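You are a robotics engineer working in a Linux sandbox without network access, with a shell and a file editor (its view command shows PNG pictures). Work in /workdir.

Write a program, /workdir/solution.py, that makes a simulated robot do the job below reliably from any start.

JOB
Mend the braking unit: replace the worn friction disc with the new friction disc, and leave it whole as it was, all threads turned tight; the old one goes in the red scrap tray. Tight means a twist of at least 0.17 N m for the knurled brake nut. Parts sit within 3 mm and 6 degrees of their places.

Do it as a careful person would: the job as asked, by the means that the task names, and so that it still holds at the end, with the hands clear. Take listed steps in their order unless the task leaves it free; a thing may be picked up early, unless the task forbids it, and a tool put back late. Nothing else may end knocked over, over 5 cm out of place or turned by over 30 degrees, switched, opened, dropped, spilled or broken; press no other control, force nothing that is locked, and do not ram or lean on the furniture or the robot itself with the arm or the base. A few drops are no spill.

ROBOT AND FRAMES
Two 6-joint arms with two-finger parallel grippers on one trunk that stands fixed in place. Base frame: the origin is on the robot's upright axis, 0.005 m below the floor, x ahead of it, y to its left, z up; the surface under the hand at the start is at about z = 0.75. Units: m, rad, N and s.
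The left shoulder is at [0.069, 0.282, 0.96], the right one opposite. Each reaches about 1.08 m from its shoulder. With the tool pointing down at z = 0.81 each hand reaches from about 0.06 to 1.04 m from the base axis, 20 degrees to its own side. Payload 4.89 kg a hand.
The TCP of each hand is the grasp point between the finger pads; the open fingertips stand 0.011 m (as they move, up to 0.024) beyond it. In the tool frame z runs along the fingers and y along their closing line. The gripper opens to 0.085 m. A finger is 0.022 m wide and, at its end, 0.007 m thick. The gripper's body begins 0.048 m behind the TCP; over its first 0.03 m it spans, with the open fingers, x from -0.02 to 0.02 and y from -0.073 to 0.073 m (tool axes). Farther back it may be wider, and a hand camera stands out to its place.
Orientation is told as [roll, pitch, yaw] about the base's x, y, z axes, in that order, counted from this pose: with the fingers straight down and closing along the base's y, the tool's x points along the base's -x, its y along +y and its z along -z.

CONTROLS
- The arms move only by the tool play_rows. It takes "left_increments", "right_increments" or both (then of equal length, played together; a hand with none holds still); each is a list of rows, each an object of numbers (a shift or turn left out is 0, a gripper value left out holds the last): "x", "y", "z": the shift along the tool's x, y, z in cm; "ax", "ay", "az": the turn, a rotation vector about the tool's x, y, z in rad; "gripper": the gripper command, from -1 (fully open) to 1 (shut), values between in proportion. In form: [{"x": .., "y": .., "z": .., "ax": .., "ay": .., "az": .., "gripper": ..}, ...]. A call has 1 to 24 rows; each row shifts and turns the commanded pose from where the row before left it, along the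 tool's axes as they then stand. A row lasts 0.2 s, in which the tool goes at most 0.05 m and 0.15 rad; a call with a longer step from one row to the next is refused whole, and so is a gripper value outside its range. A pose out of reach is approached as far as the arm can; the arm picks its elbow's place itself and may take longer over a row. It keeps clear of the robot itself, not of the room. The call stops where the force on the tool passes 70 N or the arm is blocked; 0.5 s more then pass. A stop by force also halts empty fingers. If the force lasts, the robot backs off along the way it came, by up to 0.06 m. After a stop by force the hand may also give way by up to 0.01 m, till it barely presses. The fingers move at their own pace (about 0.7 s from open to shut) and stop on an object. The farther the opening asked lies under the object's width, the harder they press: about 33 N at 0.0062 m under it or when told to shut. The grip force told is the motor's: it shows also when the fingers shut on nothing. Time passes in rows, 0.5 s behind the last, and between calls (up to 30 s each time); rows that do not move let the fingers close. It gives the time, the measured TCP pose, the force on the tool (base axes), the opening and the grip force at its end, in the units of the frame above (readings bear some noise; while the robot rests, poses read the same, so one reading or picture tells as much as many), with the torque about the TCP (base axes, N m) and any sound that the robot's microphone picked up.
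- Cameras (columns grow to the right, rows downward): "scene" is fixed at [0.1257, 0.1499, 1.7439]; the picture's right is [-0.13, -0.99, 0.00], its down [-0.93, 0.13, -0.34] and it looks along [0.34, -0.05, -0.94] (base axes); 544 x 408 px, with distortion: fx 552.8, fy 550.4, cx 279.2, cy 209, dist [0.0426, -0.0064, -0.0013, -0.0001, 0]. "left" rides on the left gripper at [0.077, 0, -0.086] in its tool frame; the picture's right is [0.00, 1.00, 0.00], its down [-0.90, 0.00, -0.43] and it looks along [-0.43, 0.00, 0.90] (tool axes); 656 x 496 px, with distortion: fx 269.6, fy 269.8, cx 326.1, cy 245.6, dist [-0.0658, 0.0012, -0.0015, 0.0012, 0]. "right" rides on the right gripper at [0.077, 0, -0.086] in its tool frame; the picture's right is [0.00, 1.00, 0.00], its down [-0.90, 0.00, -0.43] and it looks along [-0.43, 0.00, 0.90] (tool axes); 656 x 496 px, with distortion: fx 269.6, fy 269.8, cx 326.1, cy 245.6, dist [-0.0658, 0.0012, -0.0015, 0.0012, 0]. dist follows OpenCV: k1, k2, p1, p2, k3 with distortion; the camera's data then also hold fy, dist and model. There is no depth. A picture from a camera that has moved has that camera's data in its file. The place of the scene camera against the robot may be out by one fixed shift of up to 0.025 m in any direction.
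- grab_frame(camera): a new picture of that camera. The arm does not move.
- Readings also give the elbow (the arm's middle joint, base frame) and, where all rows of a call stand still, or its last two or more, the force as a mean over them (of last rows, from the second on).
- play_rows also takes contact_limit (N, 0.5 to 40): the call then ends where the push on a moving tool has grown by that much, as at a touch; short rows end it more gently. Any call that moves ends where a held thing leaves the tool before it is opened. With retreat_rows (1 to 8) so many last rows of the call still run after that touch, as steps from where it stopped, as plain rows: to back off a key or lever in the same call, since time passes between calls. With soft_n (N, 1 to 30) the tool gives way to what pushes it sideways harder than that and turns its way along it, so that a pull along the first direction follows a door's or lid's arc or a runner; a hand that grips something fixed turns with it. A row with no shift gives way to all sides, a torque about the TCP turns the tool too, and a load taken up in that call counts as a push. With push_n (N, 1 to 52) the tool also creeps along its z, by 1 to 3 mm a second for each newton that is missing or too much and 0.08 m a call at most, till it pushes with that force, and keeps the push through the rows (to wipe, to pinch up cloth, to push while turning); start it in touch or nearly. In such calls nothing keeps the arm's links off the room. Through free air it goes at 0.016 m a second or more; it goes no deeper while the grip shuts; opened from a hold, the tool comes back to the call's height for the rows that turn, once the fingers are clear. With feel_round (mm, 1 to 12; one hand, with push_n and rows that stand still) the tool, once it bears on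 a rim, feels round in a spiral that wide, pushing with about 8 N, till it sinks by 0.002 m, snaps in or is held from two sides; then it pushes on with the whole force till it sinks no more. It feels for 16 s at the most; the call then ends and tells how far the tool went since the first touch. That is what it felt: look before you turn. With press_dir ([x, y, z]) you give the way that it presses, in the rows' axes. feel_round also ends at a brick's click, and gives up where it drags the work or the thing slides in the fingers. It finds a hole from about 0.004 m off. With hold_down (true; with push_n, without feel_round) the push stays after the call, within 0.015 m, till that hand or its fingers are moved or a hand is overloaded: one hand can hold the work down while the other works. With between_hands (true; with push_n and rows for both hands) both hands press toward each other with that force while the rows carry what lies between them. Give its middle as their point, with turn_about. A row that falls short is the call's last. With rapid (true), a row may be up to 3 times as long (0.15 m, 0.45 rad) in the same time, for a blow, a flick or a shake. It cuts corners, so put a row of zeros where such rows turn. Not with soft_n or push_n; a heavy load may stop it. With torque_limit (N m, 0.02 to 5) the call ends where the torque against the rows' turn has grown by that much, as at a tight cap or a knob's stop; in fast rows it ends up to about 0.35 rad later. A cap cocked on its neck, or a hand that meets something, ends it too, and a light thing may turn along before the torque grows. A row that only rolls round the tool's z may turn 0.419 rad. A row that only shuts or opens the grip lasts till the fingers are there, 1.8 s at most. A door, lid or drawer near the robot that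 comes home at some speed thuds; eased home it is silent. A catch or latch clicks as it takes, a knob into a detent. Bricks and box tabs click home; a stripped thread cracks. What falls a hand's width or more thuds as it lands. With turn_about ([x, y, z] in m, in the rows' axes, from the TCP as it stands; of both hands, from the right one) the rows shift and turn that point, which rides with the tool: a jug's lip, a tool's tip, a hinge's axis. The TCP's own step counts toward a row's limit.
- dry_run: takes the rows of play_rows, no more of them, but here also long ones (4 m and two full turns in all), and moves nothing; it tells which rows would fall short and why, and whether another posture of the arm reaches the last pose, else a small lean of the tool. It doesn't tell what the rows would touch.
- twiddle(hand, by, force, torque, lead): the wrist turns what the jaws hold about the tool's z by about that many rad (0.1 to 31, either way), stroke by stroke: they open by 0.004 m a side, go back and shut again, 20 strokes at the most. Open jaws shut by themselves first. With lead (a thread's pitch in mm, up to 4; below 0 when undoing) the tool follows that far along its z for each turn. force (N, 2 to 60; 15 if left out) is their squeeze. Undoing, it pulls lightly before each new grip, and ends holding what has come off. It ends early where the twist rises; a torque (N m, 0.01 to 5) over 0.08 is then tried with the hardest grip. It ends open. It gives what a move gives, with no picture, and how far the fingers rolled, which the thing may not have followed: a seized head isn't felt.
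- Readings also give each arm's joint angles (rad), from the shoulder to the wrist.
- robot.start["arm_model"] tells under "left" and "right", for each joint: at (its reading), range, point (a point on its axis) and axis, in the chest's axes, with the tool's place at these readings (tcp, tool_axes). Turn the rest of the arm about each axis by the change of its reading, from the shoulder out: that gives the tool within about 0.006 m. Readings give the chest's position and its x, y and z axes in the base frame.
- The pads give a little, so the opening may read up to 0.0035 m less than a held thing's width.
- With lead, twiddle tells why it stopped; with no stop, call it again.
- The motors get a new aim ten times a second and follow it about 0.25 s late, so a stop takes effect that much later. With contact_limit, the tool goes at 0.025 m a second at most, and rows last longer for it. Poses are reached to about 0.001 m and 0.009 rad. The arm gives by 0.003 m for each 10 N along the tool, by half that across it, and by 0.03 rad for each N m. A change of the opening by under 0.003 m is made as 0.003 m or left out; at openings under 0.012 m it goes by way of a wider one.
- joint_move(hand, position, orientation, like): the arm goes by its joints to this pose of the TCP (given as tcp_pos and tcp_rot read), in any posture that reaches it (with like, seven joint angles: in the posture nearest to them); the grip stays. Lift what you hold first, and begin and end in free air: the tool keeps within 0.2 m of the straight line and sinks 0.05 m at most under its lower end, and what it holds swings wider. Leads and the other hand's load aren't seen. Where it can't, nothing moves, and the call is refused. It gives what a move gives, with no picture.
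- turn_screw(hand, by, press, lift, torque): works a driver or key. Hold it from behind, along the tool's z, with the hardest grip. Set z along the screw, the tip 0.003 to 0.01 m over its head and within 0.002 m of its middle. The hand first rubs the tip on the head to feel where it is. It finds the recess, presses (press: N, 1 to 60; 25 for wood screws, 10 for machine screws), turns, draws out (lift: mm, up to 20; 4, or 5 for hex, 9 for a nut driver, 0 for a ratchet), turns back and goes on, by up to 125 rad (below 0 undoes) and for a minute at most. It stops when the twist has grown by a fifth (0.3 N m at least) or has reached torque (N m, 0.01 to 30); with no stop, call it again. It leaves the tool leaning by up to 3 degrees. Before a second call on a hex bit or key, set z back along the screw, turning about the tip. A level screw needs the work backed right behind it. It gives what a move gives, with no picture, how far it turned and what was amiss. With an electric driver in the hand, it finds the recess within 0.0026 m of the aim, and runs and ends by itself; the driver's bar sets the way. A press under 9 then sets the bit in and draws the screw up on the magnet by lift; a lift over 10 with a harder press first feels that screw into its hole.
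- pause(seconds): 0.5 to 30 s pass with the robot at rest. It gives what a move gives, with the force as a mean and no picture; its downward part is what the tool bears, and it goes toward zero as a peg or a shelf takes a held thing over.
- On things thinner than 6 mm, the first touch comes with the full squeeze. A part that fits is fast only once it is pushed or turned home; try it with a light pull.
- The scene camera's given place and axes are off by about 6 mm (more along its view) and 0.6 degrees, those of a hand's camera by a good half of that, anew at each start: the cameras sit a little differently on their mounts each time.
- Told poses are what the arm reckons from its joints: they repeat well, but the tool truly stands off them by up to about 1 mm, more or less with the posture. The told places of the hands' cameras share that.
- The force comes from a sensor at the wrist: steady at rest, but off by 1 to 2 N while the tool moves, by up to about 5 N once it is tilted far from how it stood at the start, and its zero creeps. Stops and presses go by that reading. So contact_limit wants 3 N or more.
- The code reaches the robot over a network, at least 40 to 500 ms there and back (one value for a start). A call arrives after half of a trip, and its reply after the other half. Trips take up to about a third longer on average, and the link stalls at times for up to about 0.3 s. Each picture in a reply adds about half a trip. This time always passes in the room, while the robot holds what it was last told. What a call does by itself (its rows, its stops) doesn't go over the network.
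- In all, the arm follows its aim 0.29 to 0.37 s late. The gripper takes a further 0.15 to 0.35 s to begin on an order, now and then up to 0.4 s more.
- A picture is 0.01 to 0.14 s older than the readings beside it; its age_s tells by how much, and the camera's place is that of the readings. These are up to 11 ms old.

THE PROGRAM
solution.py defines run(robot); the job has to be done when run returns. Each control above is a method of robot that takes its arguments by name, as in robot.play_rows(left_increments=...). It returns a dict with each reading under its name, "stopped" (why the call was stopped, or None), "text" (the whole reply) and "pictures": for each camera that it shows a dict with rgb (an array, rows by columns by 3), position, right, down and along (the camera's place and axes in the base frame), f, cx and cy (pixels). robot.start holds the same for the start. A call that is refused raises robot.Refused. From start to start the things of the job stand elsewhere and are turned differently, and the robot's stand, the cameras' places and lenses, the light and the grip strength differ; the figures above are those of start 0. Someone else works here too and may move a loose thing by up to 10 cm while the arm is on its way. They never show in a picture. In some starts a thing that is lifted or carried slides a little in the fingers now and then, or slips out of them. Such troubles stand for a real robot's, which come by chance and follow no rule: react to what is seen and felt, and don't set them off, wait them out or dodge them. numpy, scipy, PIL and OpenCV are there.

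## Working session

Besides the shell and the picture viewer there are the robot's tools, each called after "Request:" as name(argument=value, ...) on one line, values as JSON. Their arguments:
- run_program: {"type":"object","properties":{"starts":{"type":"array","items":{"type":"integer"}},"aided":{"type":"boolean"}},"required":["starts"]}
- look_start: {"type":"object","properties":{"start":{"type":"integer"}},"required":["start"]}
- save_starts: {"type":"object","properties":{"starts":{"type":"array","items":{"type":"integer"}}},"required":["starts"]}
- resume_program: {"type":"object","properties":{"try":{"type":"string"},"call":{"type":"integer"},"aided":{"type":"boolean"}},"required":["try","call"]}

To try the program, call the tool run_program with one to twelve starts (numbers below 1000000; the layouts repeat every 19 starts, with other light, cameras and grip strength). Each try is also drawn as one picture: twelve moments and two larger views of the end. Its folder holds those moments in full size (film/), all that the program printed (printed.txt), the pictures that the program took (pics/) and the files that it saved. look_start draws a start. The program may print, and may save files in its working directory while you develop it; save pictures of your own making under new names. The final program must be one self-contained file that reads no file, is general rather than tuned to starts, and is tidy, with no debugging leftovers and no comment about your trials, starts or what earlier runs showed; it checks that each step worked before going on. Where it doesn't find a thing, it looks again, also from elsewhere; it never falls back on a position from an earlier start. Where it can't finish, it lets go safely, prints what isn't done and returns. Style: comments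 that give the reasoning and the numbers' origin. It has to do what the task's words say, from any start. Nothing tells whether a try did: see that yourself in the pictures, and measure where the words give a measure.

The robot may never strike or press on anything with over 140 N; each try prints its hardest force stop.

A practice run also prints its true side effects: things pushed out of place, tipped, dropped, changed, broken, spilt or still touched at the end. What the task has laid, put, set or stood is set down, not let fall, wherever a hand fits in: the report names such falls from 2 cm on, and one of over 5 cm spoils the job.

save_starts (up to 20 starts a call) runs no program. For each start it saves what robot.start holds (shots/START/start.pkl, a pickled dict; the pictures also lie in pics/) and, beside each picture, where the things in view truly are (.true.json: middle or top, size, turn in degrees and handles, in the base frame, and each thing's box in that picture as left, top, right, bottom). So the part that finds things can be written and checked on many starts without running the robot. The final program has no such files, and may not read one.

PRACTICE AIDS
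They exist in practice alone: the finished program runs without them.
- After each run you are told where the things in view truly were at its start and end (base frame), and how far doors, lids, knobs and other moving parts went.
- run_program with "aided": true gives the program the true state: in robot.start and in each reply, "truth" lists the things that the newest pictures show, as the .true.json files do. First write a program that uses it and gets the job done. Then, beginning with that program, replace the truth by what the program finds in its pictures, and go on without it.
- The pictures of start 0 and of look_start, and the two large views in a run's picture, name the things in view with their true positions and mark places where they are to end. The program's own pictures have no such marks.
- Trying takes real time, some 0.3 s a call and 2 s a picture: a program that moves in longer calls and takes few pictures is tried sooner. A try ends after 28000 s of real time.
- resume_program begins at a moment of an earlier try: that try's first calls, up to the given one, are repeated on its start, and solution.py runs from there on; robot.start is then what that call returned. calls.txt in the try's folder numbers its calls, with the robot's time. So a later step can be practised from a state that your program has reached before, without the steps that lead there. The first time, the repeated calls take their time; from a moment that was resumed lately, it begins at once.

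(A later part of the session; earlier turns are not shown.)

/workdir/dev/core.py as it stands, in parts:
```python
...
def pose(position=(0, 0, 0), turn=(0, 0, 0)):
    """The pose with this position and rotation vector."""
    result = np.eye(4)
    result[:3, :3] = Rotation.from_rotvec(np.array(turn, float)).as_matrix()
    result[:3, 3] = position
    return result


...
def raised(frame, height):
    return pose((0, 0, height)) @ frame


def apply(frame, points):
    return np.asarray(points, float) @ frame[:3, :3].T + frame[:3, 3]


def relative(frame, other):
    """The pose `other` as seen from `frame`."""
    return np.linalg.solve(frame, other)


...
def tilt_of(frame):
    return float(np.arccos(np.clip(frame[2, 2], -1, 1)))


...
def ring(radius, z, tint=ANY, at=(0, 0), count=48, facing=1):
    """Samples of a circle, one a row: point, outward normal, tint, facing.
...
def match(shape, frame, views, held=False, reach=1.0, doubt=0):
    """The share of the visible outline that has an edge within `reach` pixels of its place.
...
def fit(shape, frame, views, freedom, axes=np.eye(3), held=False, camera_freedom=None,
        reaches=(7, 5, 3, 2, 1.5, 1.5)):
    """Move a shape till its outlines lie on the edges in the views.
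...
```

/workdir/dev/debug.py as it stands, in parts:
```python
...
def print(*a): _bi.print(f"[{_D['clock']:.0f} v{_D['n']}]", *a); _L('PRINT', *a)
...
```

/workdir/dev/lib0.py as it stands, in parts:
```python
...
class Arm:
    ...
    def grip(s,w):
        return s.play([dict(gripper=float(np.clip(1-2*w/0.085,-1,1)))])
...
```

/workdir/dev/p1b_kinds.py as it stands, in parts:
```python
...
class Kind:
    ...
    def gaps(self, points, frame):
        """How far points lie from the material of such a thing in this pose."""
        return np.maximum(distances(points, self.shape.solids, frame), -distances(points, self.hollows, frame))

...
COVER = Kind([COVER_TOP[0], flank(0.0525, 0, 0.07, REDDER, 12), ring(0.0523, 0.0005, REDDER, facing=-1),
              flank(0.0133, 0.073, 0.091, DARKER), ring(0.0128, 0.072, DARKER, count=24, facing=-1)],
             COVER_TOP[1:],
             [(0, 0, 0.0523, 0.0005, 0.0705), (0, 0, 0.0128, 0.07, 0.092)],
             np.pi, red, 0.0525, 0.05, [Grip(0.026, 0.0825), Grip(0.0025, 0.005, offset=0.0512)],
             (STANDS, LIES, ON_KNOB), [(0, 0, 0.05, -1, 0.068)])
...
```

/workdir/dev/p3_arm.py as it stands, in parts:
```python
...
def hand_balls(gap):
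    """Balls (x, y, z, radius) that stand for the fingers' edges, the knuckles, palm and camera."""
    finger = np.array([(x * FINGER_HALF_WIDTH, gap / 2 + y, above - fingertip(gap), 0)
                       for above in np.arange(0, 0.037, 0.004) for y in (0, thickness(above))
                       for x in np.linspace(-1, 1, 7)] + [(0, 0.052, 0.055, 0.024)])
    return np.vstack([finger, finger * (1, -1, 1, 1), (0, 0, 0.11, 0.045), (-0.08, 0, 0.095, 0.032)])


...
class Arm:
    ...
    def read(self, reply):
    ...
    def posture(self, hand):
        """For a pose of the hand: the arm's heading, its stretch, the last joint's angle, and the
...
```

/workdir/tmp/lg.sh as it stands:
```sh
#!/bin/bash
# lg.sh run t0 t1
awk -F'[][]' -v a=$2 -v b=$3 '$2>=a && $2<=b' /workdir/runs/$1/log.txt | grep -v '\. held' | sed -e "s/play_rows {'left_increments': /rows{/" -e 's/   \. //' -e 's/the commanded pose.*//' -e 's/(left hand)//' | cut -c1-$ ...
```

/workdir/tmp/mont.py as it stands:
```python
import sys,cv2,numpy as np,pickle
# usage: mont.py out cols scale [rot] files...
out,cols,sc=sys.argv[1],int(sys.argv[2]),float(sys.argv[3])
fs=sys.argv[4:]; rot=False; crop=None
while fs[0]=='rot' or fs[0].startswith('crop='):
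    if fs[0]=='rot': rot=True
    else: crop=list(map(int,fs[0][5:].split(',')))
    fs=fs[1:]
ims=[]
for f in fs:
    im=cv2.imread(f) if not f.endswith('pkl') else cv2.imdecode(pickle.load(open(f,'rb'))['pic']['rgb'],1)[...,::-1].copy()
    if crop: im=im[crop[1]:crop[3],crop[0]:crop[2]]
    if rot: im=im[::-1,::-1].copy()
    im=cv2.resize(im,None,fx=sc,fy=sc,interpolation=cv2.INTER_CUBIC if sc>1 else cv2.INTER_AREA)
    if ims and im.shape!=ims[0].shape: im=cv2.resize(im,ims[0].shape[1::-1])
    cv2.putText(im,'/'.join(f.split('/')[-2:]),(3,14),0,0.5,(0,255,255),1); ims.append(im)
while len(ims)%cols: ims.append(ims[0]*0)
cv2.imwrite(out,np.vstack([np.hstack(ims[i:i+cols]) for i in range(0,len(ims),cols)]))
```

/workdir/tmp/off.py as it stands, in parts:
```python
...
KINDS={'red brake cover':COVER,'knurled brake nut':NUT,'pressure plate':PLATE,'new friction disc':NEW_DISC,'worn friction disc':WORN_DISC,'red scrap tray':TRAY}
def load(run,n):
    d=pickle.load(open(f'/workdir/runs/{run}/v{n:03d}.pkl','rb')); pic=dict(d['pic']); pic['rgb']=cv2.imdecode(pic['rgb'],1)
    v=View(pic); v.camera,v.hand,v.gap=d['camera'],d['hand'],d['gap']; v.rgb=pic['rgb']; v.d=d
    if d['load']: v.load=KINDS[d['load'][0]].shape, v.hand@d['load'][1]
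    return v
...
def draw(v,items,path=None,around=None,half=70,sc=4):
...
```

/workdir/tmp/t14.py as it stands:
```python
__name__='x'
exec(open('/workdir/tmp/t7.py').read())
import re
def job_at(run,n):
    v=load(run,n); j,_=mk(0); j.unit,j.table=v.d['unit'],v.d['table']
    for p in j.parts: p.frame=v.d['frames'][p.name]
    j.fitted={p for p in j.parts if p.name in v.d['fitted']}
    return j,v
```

```bash
cd /workdir && tmp/lg.sh 017_start105 673 692 200;  tmp/lg.sh 017_start105 963 980 200; echo; tmp/lg.sh 017_start108 425 660 200 | grep -v 'view v' | grep -B3 -A0 'PRINT\|grasp\|inspect'
```

```text
[673] rows{16} [0.5847, 0.026, 0.89] [0.003, 0.004, 1.061] F [-0.3, 0.7, 0.3] Tz 0.0 gap 0.0699 0.1 q6 1.499 
[673]   view v055 ['locate', 'inspect']
[673] inspect the worn disc True [0.5834 0.0264 0.7654] y180.0 t180.0 [0.92, 0.92, 0.87] 
[673] grasp the worn disc [-0.     -0.0056 -0.0089] y90.0 t135.0 0.058 hand [0.5779 0.0274 0.7743] y169.4 t45.0 room 0.0017
[680] rows{24} [0.5645, 0.0294, 0.8916] [0.48, -0.047, -1.667] F [-0.4, 0.4, -0.2] Tz -0.02 gap 0.0699 0.1 q6 -1.187 
[684] rows{15} [0.5518, 0.0326, 0.8915] [0.0, 0.78, 2.958] F [-0.4, -0.1, -0.9] Tz 0.01 gap 0.0699 0.1 q6 -2.875 
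[686] rows{6} [0.5513, 0.0329, 0.8012] [0.0, 0.78, 2.96] F [-0.6, 0.2, -0.3] Tz -0.01 gap 0.0699 0.0 q6 -2.875 
[686]   view v056 ['take_off', 'pick']
[688] rows{8, 'contact_limit': 8} [0.5605, 0.03, 0.7929] [0.0, 0.768, 2.96] F [-1.6, 0.1, 3.1] Tz 0.01 gap 0.0699 0.1 q6 -2.875 ["stopped in row 4 : the force on the tool changed by as much as was ask
[688] PRINT put the worn disc in the scrap tray: the fingers met something beside the worn disc
[690] rows{1} [0.5602, 0.0303, 0.7931] [-0.004, 0.772, 2.958] F [-2.1, 0.5, 4.9] Tz -0.01 gap 0.0819 0.0 q6 -2.876 
[963] rows{16} [0.5857, 0.0338, 0.8905] [-0.003, -0.003, -1.925] F [0.0, -0.1, 0.9] Tz -0.02 gap 0.0703 0.1 q6 -1.499 
[963]   view v085 ['locate', 'inspect']
[963] inspect the worn disc True [0.5938 0.0328 0.7745] y-8.9 t90.0 [0.81, 0.95, 0.97] 
[963] grasp the worn disc [ 0.0091 -0.0002  0.0356] y178.7 t45.0 0.028 hand [0.5587 0.0391 0.7836] y169.8 t45.0 room 0.0027
[966] rows{1} [0.5857, 0.0338, 0.8905] [-0.003, -0.003, -1.925] F [0.3, 0.0, 0.7] Tz -0.02 gap 0.0424 0.1 q6 -1.499 
[970] rows{15} [0.5037, 0.0485, 0.8913] [0.005, 0.782, 2.969] F [-0.5, 0.0, -0.2] Tz -0.01 gap 0.0424 0.1 q6 -2.845 
[972] rows{5} [0.5033, 0.0488, 0.8395] [0.005, 0.782, 2.969] F [-0.6, -0.1, -0.2] Tz 0.01 gap 0.0424 0.0 q6 -2.845 
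[972]   view v086 ['take_off', 'pick']
[976] rows{13, 'contact_limit': 8} [0.5483, 0.0398, 0.7934] [0.003, 0.771, 2.969] F [0.6, 0.0, 1.1] Tz -0.04 gap 0.0424 0.0 q6 -2.871 ["stopped in row 10 : the force on the tool changed by as much as 
[976] PRINT put the worn disc in the scrap tray: the fingers met something beside the worn disc
[978] rows{1} [0.5481, 0.0398, 0.7932] [0.01, 0.773, 2.972] F [0.4, -0.6, 3.2] Tz 0.01 gap 0.0544 0.0 q6 -2.871 

[442] rows{7} [0.6353, 0.0759, 0.8967] [0.0, -0.003, -0.335] F [0.9, -0.1, -0.6] Tz -0.01 gap 0.0195 40.9 q6 0.003 
[442] placing nut 3 67 hand [ 0.5411 -0.0447  0.7747] y-32.4 t0.0 part [ 0.5411 -0.0447  0.7412] y-32.4 t0.0
[445] rows{7} [0.5408, -0.045, 0.8968] [0.004, -0.005, -0.566] F [1.5, 0.1, 0.0] Tz 0.01 gap 0.0 32.7 q6 0.003 ['heard: thud', 'stopped in row 7 : the held thing left the tool; 
[445] PRINT undo nut 3: nut 3 has slipped out of the fingers
--
[489] rows{5} [0.5371, -0.0257, 0.887] [0.0, -0.003, -2.045] F [1.0, -0.2, 0.0] Tz 0.02 gap 0.0707 0.1 q6 -1.503 
[493] rows{16} [0.537, -0.0258, 0.8872] [0.0, -0.004, -0.546] F [0.6, -0.5, 0.3] Tz 0.0 gap 0.0707 0.0 q6 -0.002 
[498] rows{16} [0.537, -0.0259, 0.8873] [0.001, -0.002, 0.955] F [0.5, -0.1, 0.0] Tz 0.01 gap 0.0707 0.0 q6 1.501 
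[498] inspect nut 3 True [ 0.5376 -0.0409  0.7511] y-43.6 t90.0 [0.89, 0.68, 0.92] 
[498] grasp nut 3 [ 0.0121 -0.0117  0.02  ] y-43.9 t90.0 0.02 hand [ 0.5367 -0.0209  0.7679] y-87.6 t0.0 room 0.0039
[500] rows{1} [0.537, -0.0259, 0.8873] [0.001, -0.002, 0.955] F [0.7, -0.1, 0.0] Tz 0.02 gap 0.0335 0.1 q6 1.501 
[505] rows{22} [0.5371, -0.021, 0.8871] [0.0, 0.002, -1.527] F [1.0, -0.2, -0.5] Tz 0.0 gap 0.0335 0.0 q6 -0.99 
[507] rows{6} [0.5371, -0.0208, 0.7969] [0.0, 0.002, -1.527] F [0.7, -0.2, 0.6] Tz 0.02 gap 0.0335 0.1 q6 -0.988 
[507] PRINT undo nut 3: nut 3 has been moved
--
[556] rows{5} [0.5136, -0.0942, 0.8865] [0.0, 0.0, -2.149] F [0.3, 0.9, -0.6] Tz 0.0 gap 0.0707 0.0 q6 -1.497 
[560] rows{16} [0.5135, -0.0941, 0.8869] [0.0, 0.0, -0.649] F [0.6, 0.5, 0.3] Tz 0.0 gap 0.0707 0.1 q6 0.002 
[564] rows{16} [0.5135, -0.094, 0.8868] [0.002, 0.002, 0.85] F [0.3, 0.1, -0.1] Tz 0.01 gap 0.0707 0.0 q6 1.501 
[564] inspect nut 3 True [ 0.5107 -0.1091  0.7511] y-45.7 t90.0 [0.85, 0.58, 0.89] 
[564] grasp nut 3 [ 0.0096 -0.0138  0.02  ] y-55.3 t90.0 0.02 hand [ 0.5145 -0.0895  0.768 ] y-101.1 t0.0 room 0.0039
--
[580] placing nut 3 62 hand [0.4998 0.0797 0.7672] y-8.6 t0.0 part [0.5199 0.0767 0.7508] y46.7 t90.0
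[582] rows{5} [0.5147, -0.0895, 0.8889] [-0.002, 0.0, -1.764] F [0.3, -0.2, -1.2] Tz 0.0 gap 0.0192 40.9 q6 -1.121 
[584] rows{15} [0.5081, -0.0163, 0.889] [-0.004, -0.007, -1.07] F [0.7, -0.1, 0.0] Tz -0.01 gap 0.0 32.7 q6 -0.517 ['heard: thud', 'stopped in row 7 : the held thing left the tool; 
[584] PRINT undo nut 3: nut 3 has slipped out of the fingers
--
[629] rows{5} [0.5046, -0.032, 0.8871] [0.0, 0.002, -2.079] F [0.4, 0.3, 0.2] Tz 0.01 gap 0.0707 0.2 q6 -1.497 
[633] rows{16} [0.5046, -0.0321, 0.8874] [0.002, 0.0, -0.581] F [0.2, 0.3, 0.5] Tz 0.01 gap 0.0707 0.0 q6 0.0 
[637] rows{16} [0.5046, -0.0323, 0.8876] [0.004, -0.007, 0.92] F [0.5, -0.5, 0.0] Tz 0.0 gap 0.0707 0.1 q6 1.504 
[637] inspect nut 3 True [ 0.5051 -0.0322  0.7676] y-90.0 t180.0 [0.88, 0.93, 0.87] 
[637] grasp nut 3 [-0.0157 -0.0042 -0.0106] y-165.0 t142.5 0.013 hand [ 0.489  -0.0305  0.7782] y-5.9 t37.5 room 0.007
```

```bash
cd /workdir && grep -h '\] grip ' runs/017_*/log.txt | sed 's/^\[[0-9]*\] grip //; s/nut [123]/nut/' | sort | awk '{print}' | cut -c1-110 | python3 -c "
import sys,re,collections
d=collections.defaultdict(list)
for l in sys.stdin:
    m=re.match(r'(.*) slid (\w+).*q \[(.*)\]',l); d[m[1],m[2]].append(float(m[3]))
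for k,v in d.items(): print(k,sorted(v))"; grep -h 'slid True' runs/017_*/log.txt; tmp/lg.sh 017_start100 585 790 200 | grep -v 'view v' | grep -B2 'PRINT\|grasp\|inspect'
```

```text
('nut', 'False') [0.71, 0.72, 0.72, 0.72, 0.74, 0.75, 0.75, 0.75, 0.75, 0.76, 0.76, 0.76, 0.77, 0.77, 0.78, 0.78, 0.78, 0.78, 0.78, 0.78, 0.78, 0.79, 0.79, 0.79, 0.79, 0.79, 0.79, 0.79, 0.79, 0.8, 0.8, 0.81, 0.81, 0.81, 0.81, 0.81, 0.81, 0.81, 0.81, 0.81, 0.81, 0.82, 0.82, 0.82, 0.82, 0.82, 0.82, 0.83, 0.83, 0.83, 0.83, 0.84, 0.84, 0.84, 0.84, 0.84, 0.84, 0.85, 0.85, 0.85, 0.85, 0.85, 0.85, 0.85, 0.85, 0.85, 0.86, 0.86, 0.86, 0.87, 0.87, 0.87, 0.89]
('nut', 'True') [0.76]
('the cover', 'False') [0.6, 0.61, 0.62, 0.67, 0.72, 0.83, 0.84, 0.86, 0.86, 0.86, 0.88, 0.88, 0.88, 0.89, 0.91, 0.91, 0.91, 0.92, 0.92, 0.92, 0.92, 0.92, 0.94, 0.95, 0.95, 0.95, 0.96, 0.97]
('the new disc', 'False') [0.62, 0.74, 0.75, 0.75, 0.78, 0.78, 0.79, 0.81, 0.83, 0.83, 0.84, 0.84, 0.85, 0.87]
('the pressure plate', 'False') [0.46, 0.68, 0.74, 0.75, 0.76, 0.77, 0.77, 0.78, 0.78, 0.79, 0.79, 0.8, 0.8, 0.8, 0.8, 0.81, 0.81, 0.82, 0.82, 0.83, 0.84]
('the pressure plate', 'True') [0.77, 0.84, 0.87]
('the worn disc', 'False') [0.46, 0.6, 0.8, 0.82, 0.84, 0.85, 0.88, 0.88, 0.88, 0.89, 0.92, 0.92, 0.94, 0.95, 1.0]
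('the worn disc', 'True') [0.88]
[446] grip the pressure plate slid True [ 0.0078  0.     -0.0348] y-28.5 t0.4 q [0.84] 
[705] grip the pressure plate slid True [ 0.0071  0.0002 -0.0342] y-152.1 t0.2 q [0.77] 
[482] grip the pressure plate slid True [-0.0065  0.     -0.0352] y-85.2 t0.2 q [0.87] 
[875] grip the worn disc slid True [-0.0225  0.0003 -0.0245] y-135.3 t89.4 q [0.88] 
[822] grip nut 2 slid True [-0.0001  0.0001 -0.0466] y-0.0 t0.4 q [0.76] 
[597] rows{5, 'contact_limit': 20} [0.7812, 0.3416, 0.7986] [-0.002, 0.004, 0.107] F [-0.3, 0.7, -3.5] Tz -0.01 gap 0.042 39.1 q6 0.028 
[599] rows{5} [0.7815, 0.341, 0.9021] [-0.002, 0.002, 0.107] F [0.4, 0.8, -0.8] Tz -0.01 gap 0.0316 0.0 q6 0.028 ['heard: thud', 'stopped in row 5 : the held thing left the tool; 
[599] PRINT fit the pressure plate: the pressure plate has slipped out of the fingers
--
[639] rows{16} [0.7903, 0.3436, 0.8941] [-0.002, 0.002, 0.08] F [-0.1, 0.5, -0.4] Tz 0.02 gap 0.0703 0.1 q6 0.0 
[644] rows{16} [0.7902, 0.3435, 0.8939] [0.0, -0.002, -1.426] F [0.1, 0.6, -0.4] Tz 0.01 gap 0.0703 0.1 q6 -1.504 
[644] inspect the pressure plate True [0.7903 0.3441 0.7489] y-23.8 t0.0 [0.82, 0.93, 0.84] 
[644] grasp the pressure plate [-0.0061 -0.0035  0.0309] y30.0 t0.0 0.042 hand [0.7833 0.3434 0.7797] y6.2 t0.0 room 0.0121
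--
[650] rows{15} [0.7834, 0.3442, 0.894] [0.002, -0.004, 0.115] F [0.3, 1.0, -0.6] Tz 0.0 gap 0.0564 0.0 q6 0.035 
[652] rows{6} [0.7833, 0.3443, 0.8035] [0.002, -0.005, 0.114] F [-0.2, 0.9, -0.4] Tz 0.02 gap 0.0564 0.0 q6 0.033 
[652] PRINT fit the pressure plate: the pressure plate has been moved
--
[695] rows{16} [0.7233, 0.2797, 0.8946] [-0.004, 0.002, -0.011] F [0.4, 0.2, -0.4] Tz -0.02 gap 0.0684 0.0 q6 -0.002 
[699] rows{16} [0.7238, 0.2791, 0.894] [-0.003, 0.002, -1.51] F [0.4, 0.7, -0.5] Tz 0.01 gap 0.0684 0.1 q6 -1.499 
[699] inspect the pressure plate True [0.7226 0.2793 0.7486] y-24.6 t0.0 [0.86, 0.91, 0.86] 
[699] grasp the pressure plate [-0.0061 -0.0035  0.0309] y30.0 t0.0 0.042 hand [0.7156 0.2786 0.7794] y5.4 t0.0 room 0.011
--
[714] rows{5, 'contact_limit': 20} [0.7148, 0.2787, 0.7983] [-0.003, 0.002, 0.091] F [0.2, 0.7, -3.4] Tz -0.01 gap 0.042 39.3 q6 0.101 
[716] rows{5} [0.7149, 0.2786, 0.8843] [-0.004, -0.003, 0.091] F [0.2, 1.2, -0.8] Tz 0.01 gap 0.0256 1.5 q6 0.101 ['stopped in row 4 : the held thing left the tool; 
[716] PRINT fit the pressure plate: the pressure plate has slipped out of the fingers
--
[738] rows{16} [0.7223, 0.2789, 0.9108] [-0.002, 0.0, -1.506] F [0.0, 0.4, -0.4] Tz -0.01 gap 0.0701 0.0 q6 -1.497 
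[738] search the pressure plate [('[0.7225 0.2789 0.7484] y-24.7 t0.0', [0.86, 0.91, 0.88], '')]
[738] inspect the pressure plate True [0.7225 0.2789 0.7484] y-24.7 t0.0 [0.86, 0.91, 0.88] 
[738] grasp the pressure plate [-0.0061 -0.0035  0.0309] y30.0 t0.0 0.042 hand [0.7155 0.2782 0.7792] y5.3 t0.0 room 0.0107
```

```bash
cd /workdir && cat > tmp/t21.py <<'E'
exec(open('/workdir/tmp/t14.py').read())
for n,pos,rot,gap in ((56,[0.5605, 0.03, 0.7929],[0.0, 0.768, 2.96],0.07),(86,[0.5483, 0.0398, 0.7934],[0.003, 0.771, 2.969],0.0424)):
    j,v=job_at('017_start105',n)
    print({p.name:f2(p.frame) for p in (j.cover,j.tray,j.worn)},f2(j.unit))
    h=pose(pos,Rotation.from_euler('xyz',rot).as_rotvec())
    b=hand_balls(gap); c=np.vstack([apply(h,b[:,:3]),j.arm.posture(h).joints]); r=np.r_[b[:,3],0.065,0.065]
    g=j.gaps(c,j.worn)-r
    for i in np.flatnonzero(r>0): print('   ',c[i],r[i],round(g[i],4), 'table',round(c[i][2]-r[i]-j.table,4))
    print(g[r==0].min())
    print(apply(relative(h,j.cover.frame),[(0,0,0.092),(0,0,0.0705)]))
    pts=apply(relative(h,j.cover.frame),np.vstack([ring(0.0525,0.0705)[:,:3],ring(0.013,0.092)[:,:3]])); k=np.hypot(pts[:,0],pts[:,1]); print(pts[np.argsort(k)[:3]])
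E
python3 tmp/t21.py; python3 tmp/mont.py tmp/m.png 3 0.8 runs/017_start105/v05{4,6}.pkl runs/017_start105/v086.pkl
```

```text
{'the cover': '[0.4256 0.0869 0.7452] y-131.5 t0.1', 'the scrap tray': '[ 0.5674 -0.1103  0.7436] y-91.2 t0.0', 'the worn disc': '[0.5834 0.0264 0.7654] y180.0 t180.0'} [0.3982 0.3045 0.7448] y-101.5 t0.0
    [ 0.5135 -0.0142  0.8325] 0.024 0.0445 table 0.0637
    [0.5323 0.088  0.8325] 0.024 0.0329 table 0.0637
    [0.4853 0.0438 0.872 ] 0.045 0.0153 table 0.0823
    [0.5522 0.0315 0.9168] 0.032 0.1007 table 0.14
    [0.401  0.2135 0.9001] 0.065 0.0268 table 0.0904
    [0.3315 0.0988 0.9001] 0.065 0.0296 table 0.0904
0.02867731749194014
[[ 0.072  -0.0317  0.1311]
 [ 0.087  -0.0317  0.1157]]
[[ 0.0515 -0.0138  0.0814]
 [ 0.0534 -0.0075  0.0833]
 [ 0.0501 -0.0204  0.08  ]]
{'the cover': '[0.4256 0.0869 0.7452] y-131.5 t0.1', 'the scrap tray': '[ 0.5674 -0.1104  0.7437] y-91.2 t0.0', 'the worn disc': '[0.5938 0.0328 0.7745] y-8.9 t90.0'} [0.3983 0.3044 0.7448] y-101.5 t0.0
    [ 0.5015 -0.0047  0.833 ] 0.024 0.0449 table 0.0642
    [0.5196 0.0978 0.8327] 0.024 0.0216 table 0.064
    [0.4728 0.0533 0.8723] 0.045 0.0119 table 0.0825
    [0.5397 0.0416 0.9173] 0.032 0.0916 table 0.1405
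    [0.3879 0.2225 0.8999] 0.065 0.0181 table 0.0902
    [0.3187 0.1077 0.8999] 0.065 0.0365 table 0.0902
0.025276241298807456
[[ 0.062  -0.025   0.1213]
 [ 0.0769 -0.0251  0.1059]]
[[ 0.0416 -0.0069  0.0715]
 [ 0.0402 -0.0135  0.0702]
 [ 0.0437 -0.0006  0.0735]]
```

View /workdir/tmp/m.png

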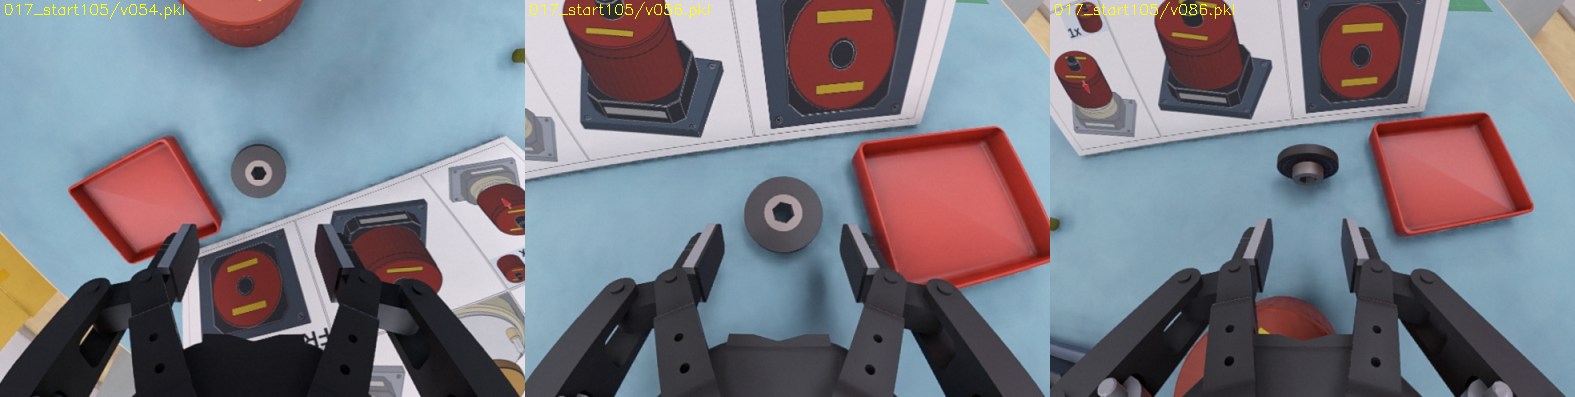

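```bash
cd /workdir && cat > tmp/t22.py <<'E'
exec(open('/workdir/tmp/t14.py').read())
ims=[]
for n in (54,86,57):
    j,v=job_at('017_start105',n)
    print(match(COVER.shape,j.cover.frame,[v],reach=3.0))
    ims.append(draw(v,[(COVER.shape,j.cover.frame)],sc=1))
cv2.imwrite('/workdir/tmp/m.png',np.hstack(ims))
st=pickle.load(open('/workdir/shots/10/start.pkl','rb')); m=st['arm_model']['left']; print(np.array(m['point'])); print(np.array(m['axis'])); print(m['tcp']); print(j.arm.hand_length,j.arm.wrist_link,j.arm.side_offset)
E
python3 tmp/t22.py; ls runs/017_start105/film runs/017_start105/pics | head -30; grep -n "stopped" runs/017_start105/log.txt | grep '^[0-9]*:\[688\|^[0-9]*:\[976' | cut -c150-; grep -n ' 68[0-9]\.\| 97[0-9]\.' runs/017_start105/calls.txt | cut -c1-120
```

```text
0.8838383838383838
0.0
0.6710526315789473
[[0.06   0.42   0.    ]
 [0.1357 0.3046 0.    ]
 [0.1357 0.3046 0.    ]
 [0.0101 0.3789 0.4201]
 [0.3379 0.5939 0.4177]
 [0.4076 0.4877 0.4177]
 [0.4912 0.5425 0.3177]]
[[ 0.      0.     -1.    ]
 [-0.5484  0.8362  0.    ]
 [ 0.      0.      0.    ]
 [-0.5484  0.8362  0.    ]
 [ 0.5484 -0.8362  0.    ]
 [ 0.8362  0.5484 -0.0002]
 [ 0.0001  0.0003  1.    ]]
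[0.4912, 0.5424, 0.1756]
0.24220000000000003 0.09998073 0.13401249999999998
runs/017_start105/film:
00_0s.png
01_53s.png
02_94s.png
03_160s.png
04_258s.png
05_409s.png
06_565s.png
07_780s.png
08_983s.png
09_1210s.png
10_1415s.png
11_1724s.png

runs/017_start105/pics:
000_left.json
000_left.png
000_right.json
000_right.png
000_scene.json
000_scene.png
005_left.json
005_left.png
009_left.json
009_left.png
013_left.json
013_left.png
016_left.json
016_left.png
019_left.json
.1 q6 -2.875 ["stopped in row 4 (left hand): the force on the tool changed by as much as was asked; the commanded pose now lies on the row's line, as far along as th"]
0424 0.0 q6 -2.871 ["stopped in row 10 (left hand): the force on the tool changed by as much as was asked; the commanded pose now lies on the row's line, as far along as t"]
268:268 683.7 s play_rows
269:269 685.9 s play_rows
270:270 686.2 s grab_frame
271:271 688.2 s play_rows
272:272 689.8 s play_rows
364:364 971.8 s play_rows
365:365 972.0 s grab_frame
366:366 976.1 s play_rows
367:367 977.6 s play_rows
```

View /workdir/tmp/m.png

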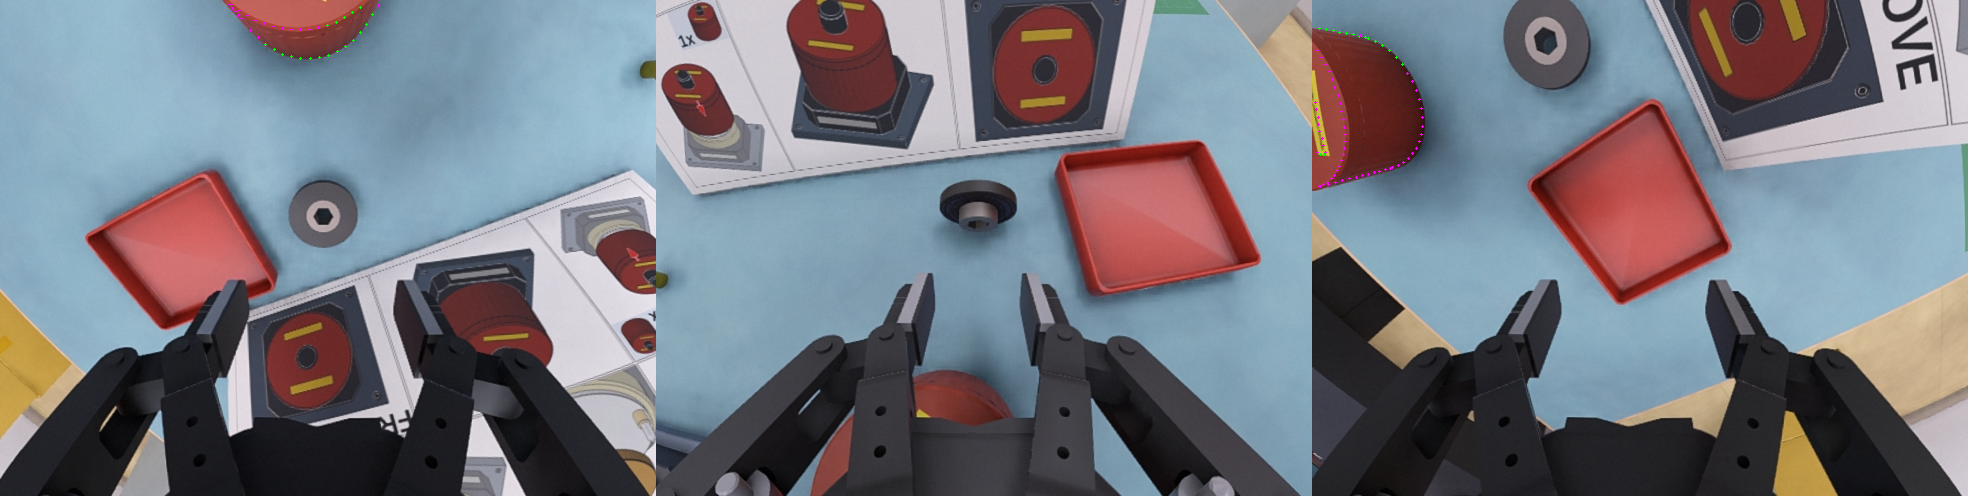

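```bash
cd /workdir && cat > tmp/t23.py <<'E'
exec(open('/workdir/tmp/off.py').read())
import re,os
from multiprocessing import Pool
def one(a):
    run,n=a; view=load(run,n); kind=KINDS[view.d['load'][0]]; grip=view.d['load'][1]
    expected, axes = view.hand @ grip, view.hand[:3, :3]
    spin = 0.03 if kind.period else 0
    m=lambda f,r=1.0: match(kind.shape,f,[view],held=True,reach=r)
    firm = fit(kind.shape, expected, [view], [0.002, 0.001, 0, 0, 0, spin], axes, held=True, reaches=(4, 3, 2, 1.5))[0]
    frames = [fit(kind.shape, view.hand @ raised(grip, -slide), [view],[0.005, 0.0005, 0.003, 0.01, swing, spin], axes, held=True)[0] for slide, swing in product(np.arange(0, 0.021, 0.004), (0.01, 0.2))]
    slid=max(frames,key=m)
    def err(f):
        ts=[t for t in view.d['truth'] or [] if t['name']==view.d['load'][0] and 'centre' in t]
        c=apply(f,(0,0,kind.height/2))
        return min((np.round((c-t['centre'])*1e3,1) for t in ts),key=np.linalg.norm) if ts else ''
    return m(slid)-m(firm), f"{run} {n} {view.d['load'][0][:12]} firm {m(firm):.2f} {m(firm,1.5):.2f} {err(firm)} slid {m(slid):.2f} {m(slid,1.5):.2f} {err(slid)} d {np.round(relative(view.hand,slid)[:3,3]-grip[:3,3],4)*1e3} tilt {np.degrees(tilt_of(relative(expected,slid))):.1f}"
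jobs=[]
for run in sorted(os.listdir('/workdir/runs')):
    if run[:3] in('015','017'):
        jobs+=[(run,int(m[1])) for m in re.finditer(r"view v(\d+).*'(lower_on|set_down)'\]",open(f'/workdir/runs/{run}/log.txt').read())]
with Pool(2) as p: r=sorted(p.map(one,jobs),reverse=True)
print(len(r))
for d,s in r[:50]: print(round(d,2),s)
E
OMP_NUM_THREADS=1 timeout 570 python3 tmp/t23.py
```

```text
259
0.78 015_start41 90 new friction firm 0.10 0.15 [ 5.3 -2.9  5.1] slid 0.88 0.88 [ 0.1 -0.  -0.6] d [-4.6  0.5 -5.6] tilt 4.2
0.51 017_start113 81 knurled brak firm 0.24 0.27  slid 0.76 0.78  d [ -0.6   0.1 -12.5] tilt 0.4
0.51 017_start105 35 pressure pla firm 0.36 0.46  slid 0.87 0.88  d [ 0.7  0.  -3.7] tilt 0.2
0.49 017_start105 51 worn frictio firm 0.46 0.55  slid 0.95 0.97  d [ 1.   0.2 -3.8] tilt 0.1
0.46 015_start41 97 pressure pla firm 0.41 0.54 [-0.3  0.2  3.1] slid 0.87 0.89 [ 0.3 -0.3 -0.4] d [-0.1  0.5 -3.5] tilt 0.2
0.41 017_start106 35 pressure pla firm 0.46 0.61  slid 0.86 0.91  d [ 0.4  0.3 -2.7] tilt 0.3
0.39 017_start105 76 worn frictio firm 0.49 0.55  slid 0.88 0.88  d [ 0.7  0.3 -3.6] tilt 0.6
0.39 017_start101 72 pressure pla firm 0.38 0.48  slid 0.77 0.80  d [-0.4  0.2 -3.5] tilt 0.2
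0.38 017_start105 95 worn frictio firm 0.60 0.70  slid 0.98 0.98  d [ 1.6  0.3 -2.1] tilt 0.3
0.37 017_start100 33 pressure pla firm 0.47 0.58  slid 0.84 0.89  d [ 0.1  0.  -4. ] tilt 0.4
0.31 015_start51 55 worn frictio firm 0.57 0.70 [ 0.3 -0.1  1.9] slid 0.89 0.93 [-0.4 -0.  -0. ] d [ 0.1 -0.2 -1.9] tilt 0.5
0.29 017_start115 84 red brake co firm 0.62 0.78  slid 0.91 0.92  d [-0.2 -0.5 -2. ] tilt 0.6
0.29 015_start50 63 new friction firm 0.57 0.64 [0.8 1.1 1.5] slid 0.86 0.88 [-0.1  1.  -0.6] d [ 0.5 -0.3 -2.1] tilt 0.8
0.28 017_start115 83 red brake co firm 0.61 0.81  slid 0.89 0.93  d [-1.   0.1 -1.9] tilt 0.3
0.28 017_start115 86 red brake co firm 0.67 0.80  slid 0.94 0.95  d [-0.3 -0.3 -2. ] tilt 0.6
0.27 017_start115 85 red brake co firm 0.60 0.75  slid 0.88 0.90  d [-0.3 -0.4 -1.9] tilt 0.7
0.26 015_start50 57 new friction firm 0.58 0.71 [-0.4  2.4 -0.1] slid 0.84 0.89 [ 0.7  1.1 -0.6] d [ 0.8 -0.1 -1.5] tilt 0.3
0.24 017_start102 28 red brake co firm 0.72 0.91  slid 0.95 0.96  d [-0.5 -0.   1.1] tilt 0.1
0.23 015_start50 118 knurled brak firm 0.77 0.80 [-0.3  1.   0.5] slid 1.00 1.00 [-0.2  1.   0.1] d [ 0.7 -0.1  0.1] tilt 2.2
0.22 015_start41 28 red brake co firm 0.71 0.83 [ 0.2 -0.6 -1.1] slid 0.93 0.93 [ 0.1 -0.2  0.1] d [0.4 0.8 1.2] tilt 0.5
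0.2 015_start51 49 worn frictio firm 0.61 0.82 [-0.8 -0.2  0.7] slid 0.81 0.87 [ 0.6 -0.6  0.4] d [ 0.5 -0.2 -1.3] tilt 0.2
0.15 015_start50 187 knurled brak firm 0.64 0.86 [-0.8  1.3  0.3] slid 0.79 1.00 [ 2.  -1.2 -9.4] d [  2.5  -0.  -10.6] tilt 5.7
0.12 017_start107 39 worn frictio firm 0.82 0.94  slid 0.94 0.98  d [ 0.3 -0.  -1. ] tilt 0.2
0.1 017_start108 88 pressure pla firm 0.68 0.83  slid 0.78 0.83  d [ 0.2 -0.2 -0.8] tilt 0.3
0.09 017_start103 57 new friction firm 0.62 0.62  slid 0.71 0.82  d [-0.5 -0.7  1.3] tilt 1.0
0.09 015_start41 124 knurled brak firm 0.76 0.79 [-1.3 -0.1 -1.9] slid 0.85 0.86 [ 0.1 -1.   0.2] d [-0.2  0.6  2.1] tilt 0.1
0.08 015_start41 119 knurled brak firm 0.84 0.89 [-0.8  0.1  0.1] slid 0.92 0.92 [-0.5  0.  -0. ] d [ 0.6  0.5 -0.4] tilt 0.1
0.08 017_start113 55 new friction firm 0.83 0.92  slid 0.91 0.92  d [ 0.8  0.  -1. ] tilt 0.3
0.07 017_start101 93 knurled brak firm 0.75 0.82  slid 0.82 0.85  d [-0.2  0.2 -0.4] tilt 1.4
0.07 017_start105 118 pressure pla firm 0.81 0.92  slid 0.88 0.93  d [ 0.4  0.2 -0.6] tilt 0.2
0.07 015_start41 113 knurled brak firm 0.81 0.82 [-0.1 -0.5  0.3] slid 0.87 0.90 [ 0.2 -0.3 -0.4] d [ 0.3  0.5 -0.1] tilt 2.4
0.07 017_start113 60 new friction firm 0.74 0.82  slid 0.81 0.81  d [ 0.2 -0.1 -1.2] tilt 0.2
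0.06 015_start43 28 red brake co firm 0.88 0.93 [ 0.5 -0.4 -1.1] slid 0.95 0.95 [ 0.2 -0.4  0. ] d [-0.1  0.4  1.1] tilt 0.1
0.06 017_start105 139 knurled brak firm 0.80 0.91  slid 0.86 0.89  d [-0.2  0.2  1.7] tilt 0.6
0.06 015_start50 39 worn frictio firm 0.82 0.90 [ 0.2  1.2 -0.6] slid 0.88 0.92 [ 1.1  0.7 -1.4] d [ 0.4 -0.1 -1.2] tilt 0.1
0.06 015_start44 94 knurled brak firm 0.67 0.75 [-0.5  0.1  0.3] slid 0.72 0.77 [-0.6 -0.   0.3] d [-0.1 -0.5 -0. ] tilt 0.9
0.06 015_start50 192 knurled brak firm 0.78 0.84 [0.1 0.6 0.3] slid 0.84 0.87 [-0.6  1.  -0.8] d [ 0.6 -0.  -1.1] tilt 0.1
0.05 015_start50 69 new friction firm 0.66 0.79 [-0.8  1.2  1. ] slid 0.72 0.75 [-0.6  1.  -1.2] d [-0.7 -0.1 -1.9] tilt 0.1
0.05 015_start44 24 knurled brak firm 0.75 0.77 [-0.4  0.1  0.5] slid 0.80 0.83 [-0.  -0.  -0.1] d [ 0.5 -0.4 -0.6] tilt 0.1
0.05 017_start109 64 knurled brak firm 0.71 0.79  slid 0.76 0.76  d [-0.5 -0.2  0.9] tilt 0.2
0.05 015_start44 72 pressure pla firm 0.75 0.83 [ 0.5 -0.4 -0.2] slid 0.80 0.83 [ 0.6 -0.2 -0.6] d [ 0.2 -0.4 -0.4] tilt 0.5
0.05 017_start108 62 pressure pla firm 0.80 0.89  slid 0.85 0.91  d [-0.  -0.2 -0.8] tilt 0.1
0.05 017_start108 134 knurled brak firm 0.78 0.83  slid 0.83 0.85  d [-0.4 -0.2  0.8] tilt 0.0
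0.04 017_start115 76 knurled brak firm 0.81 0.85  slid 0.85 0.88  d [ 0.1  0.4 -0.2] tilt 0.2
0.04 015_start41 131 knurled brak firm 0.76 0.82 [-1.5  0.6 -2.1] slid 0.81 0.84 [-0.  -0.3  0.2] d [-0.5  0.5  2.3] tilt 0.2
0.04 015_start51 33 pressure pla firm 0.82 0.89 [ 0.4  0.1 -0. ] slid 0.87 0.90 [ 0.5  0.1 -0.2] d [ 0.6 -0.3 -0.2] tilt 0.2
0.04 017_start115 62 knurled brak firm 0.81 0.85  slid 0.85 0.87  d [ 0.5  0.4 -1.2] tilt 0.6
0.04 017_start113 74 knurled brak firm 0.75 0.79  slid 0.79 0.82  d [-1.1 -0.   0.9] tilt 0.9
0.04 017_start109 78 knurled brak firm 0.72 0.84  slid 0.76 0.85  d [ 0.1  0.1 -0.2] tilt 0.3
0.04 017_start107 69 knurled brak firm 0.84 0.87  slid 0.88 0.88  d [-0.3 -0.   0.2] tilt 0.4
```

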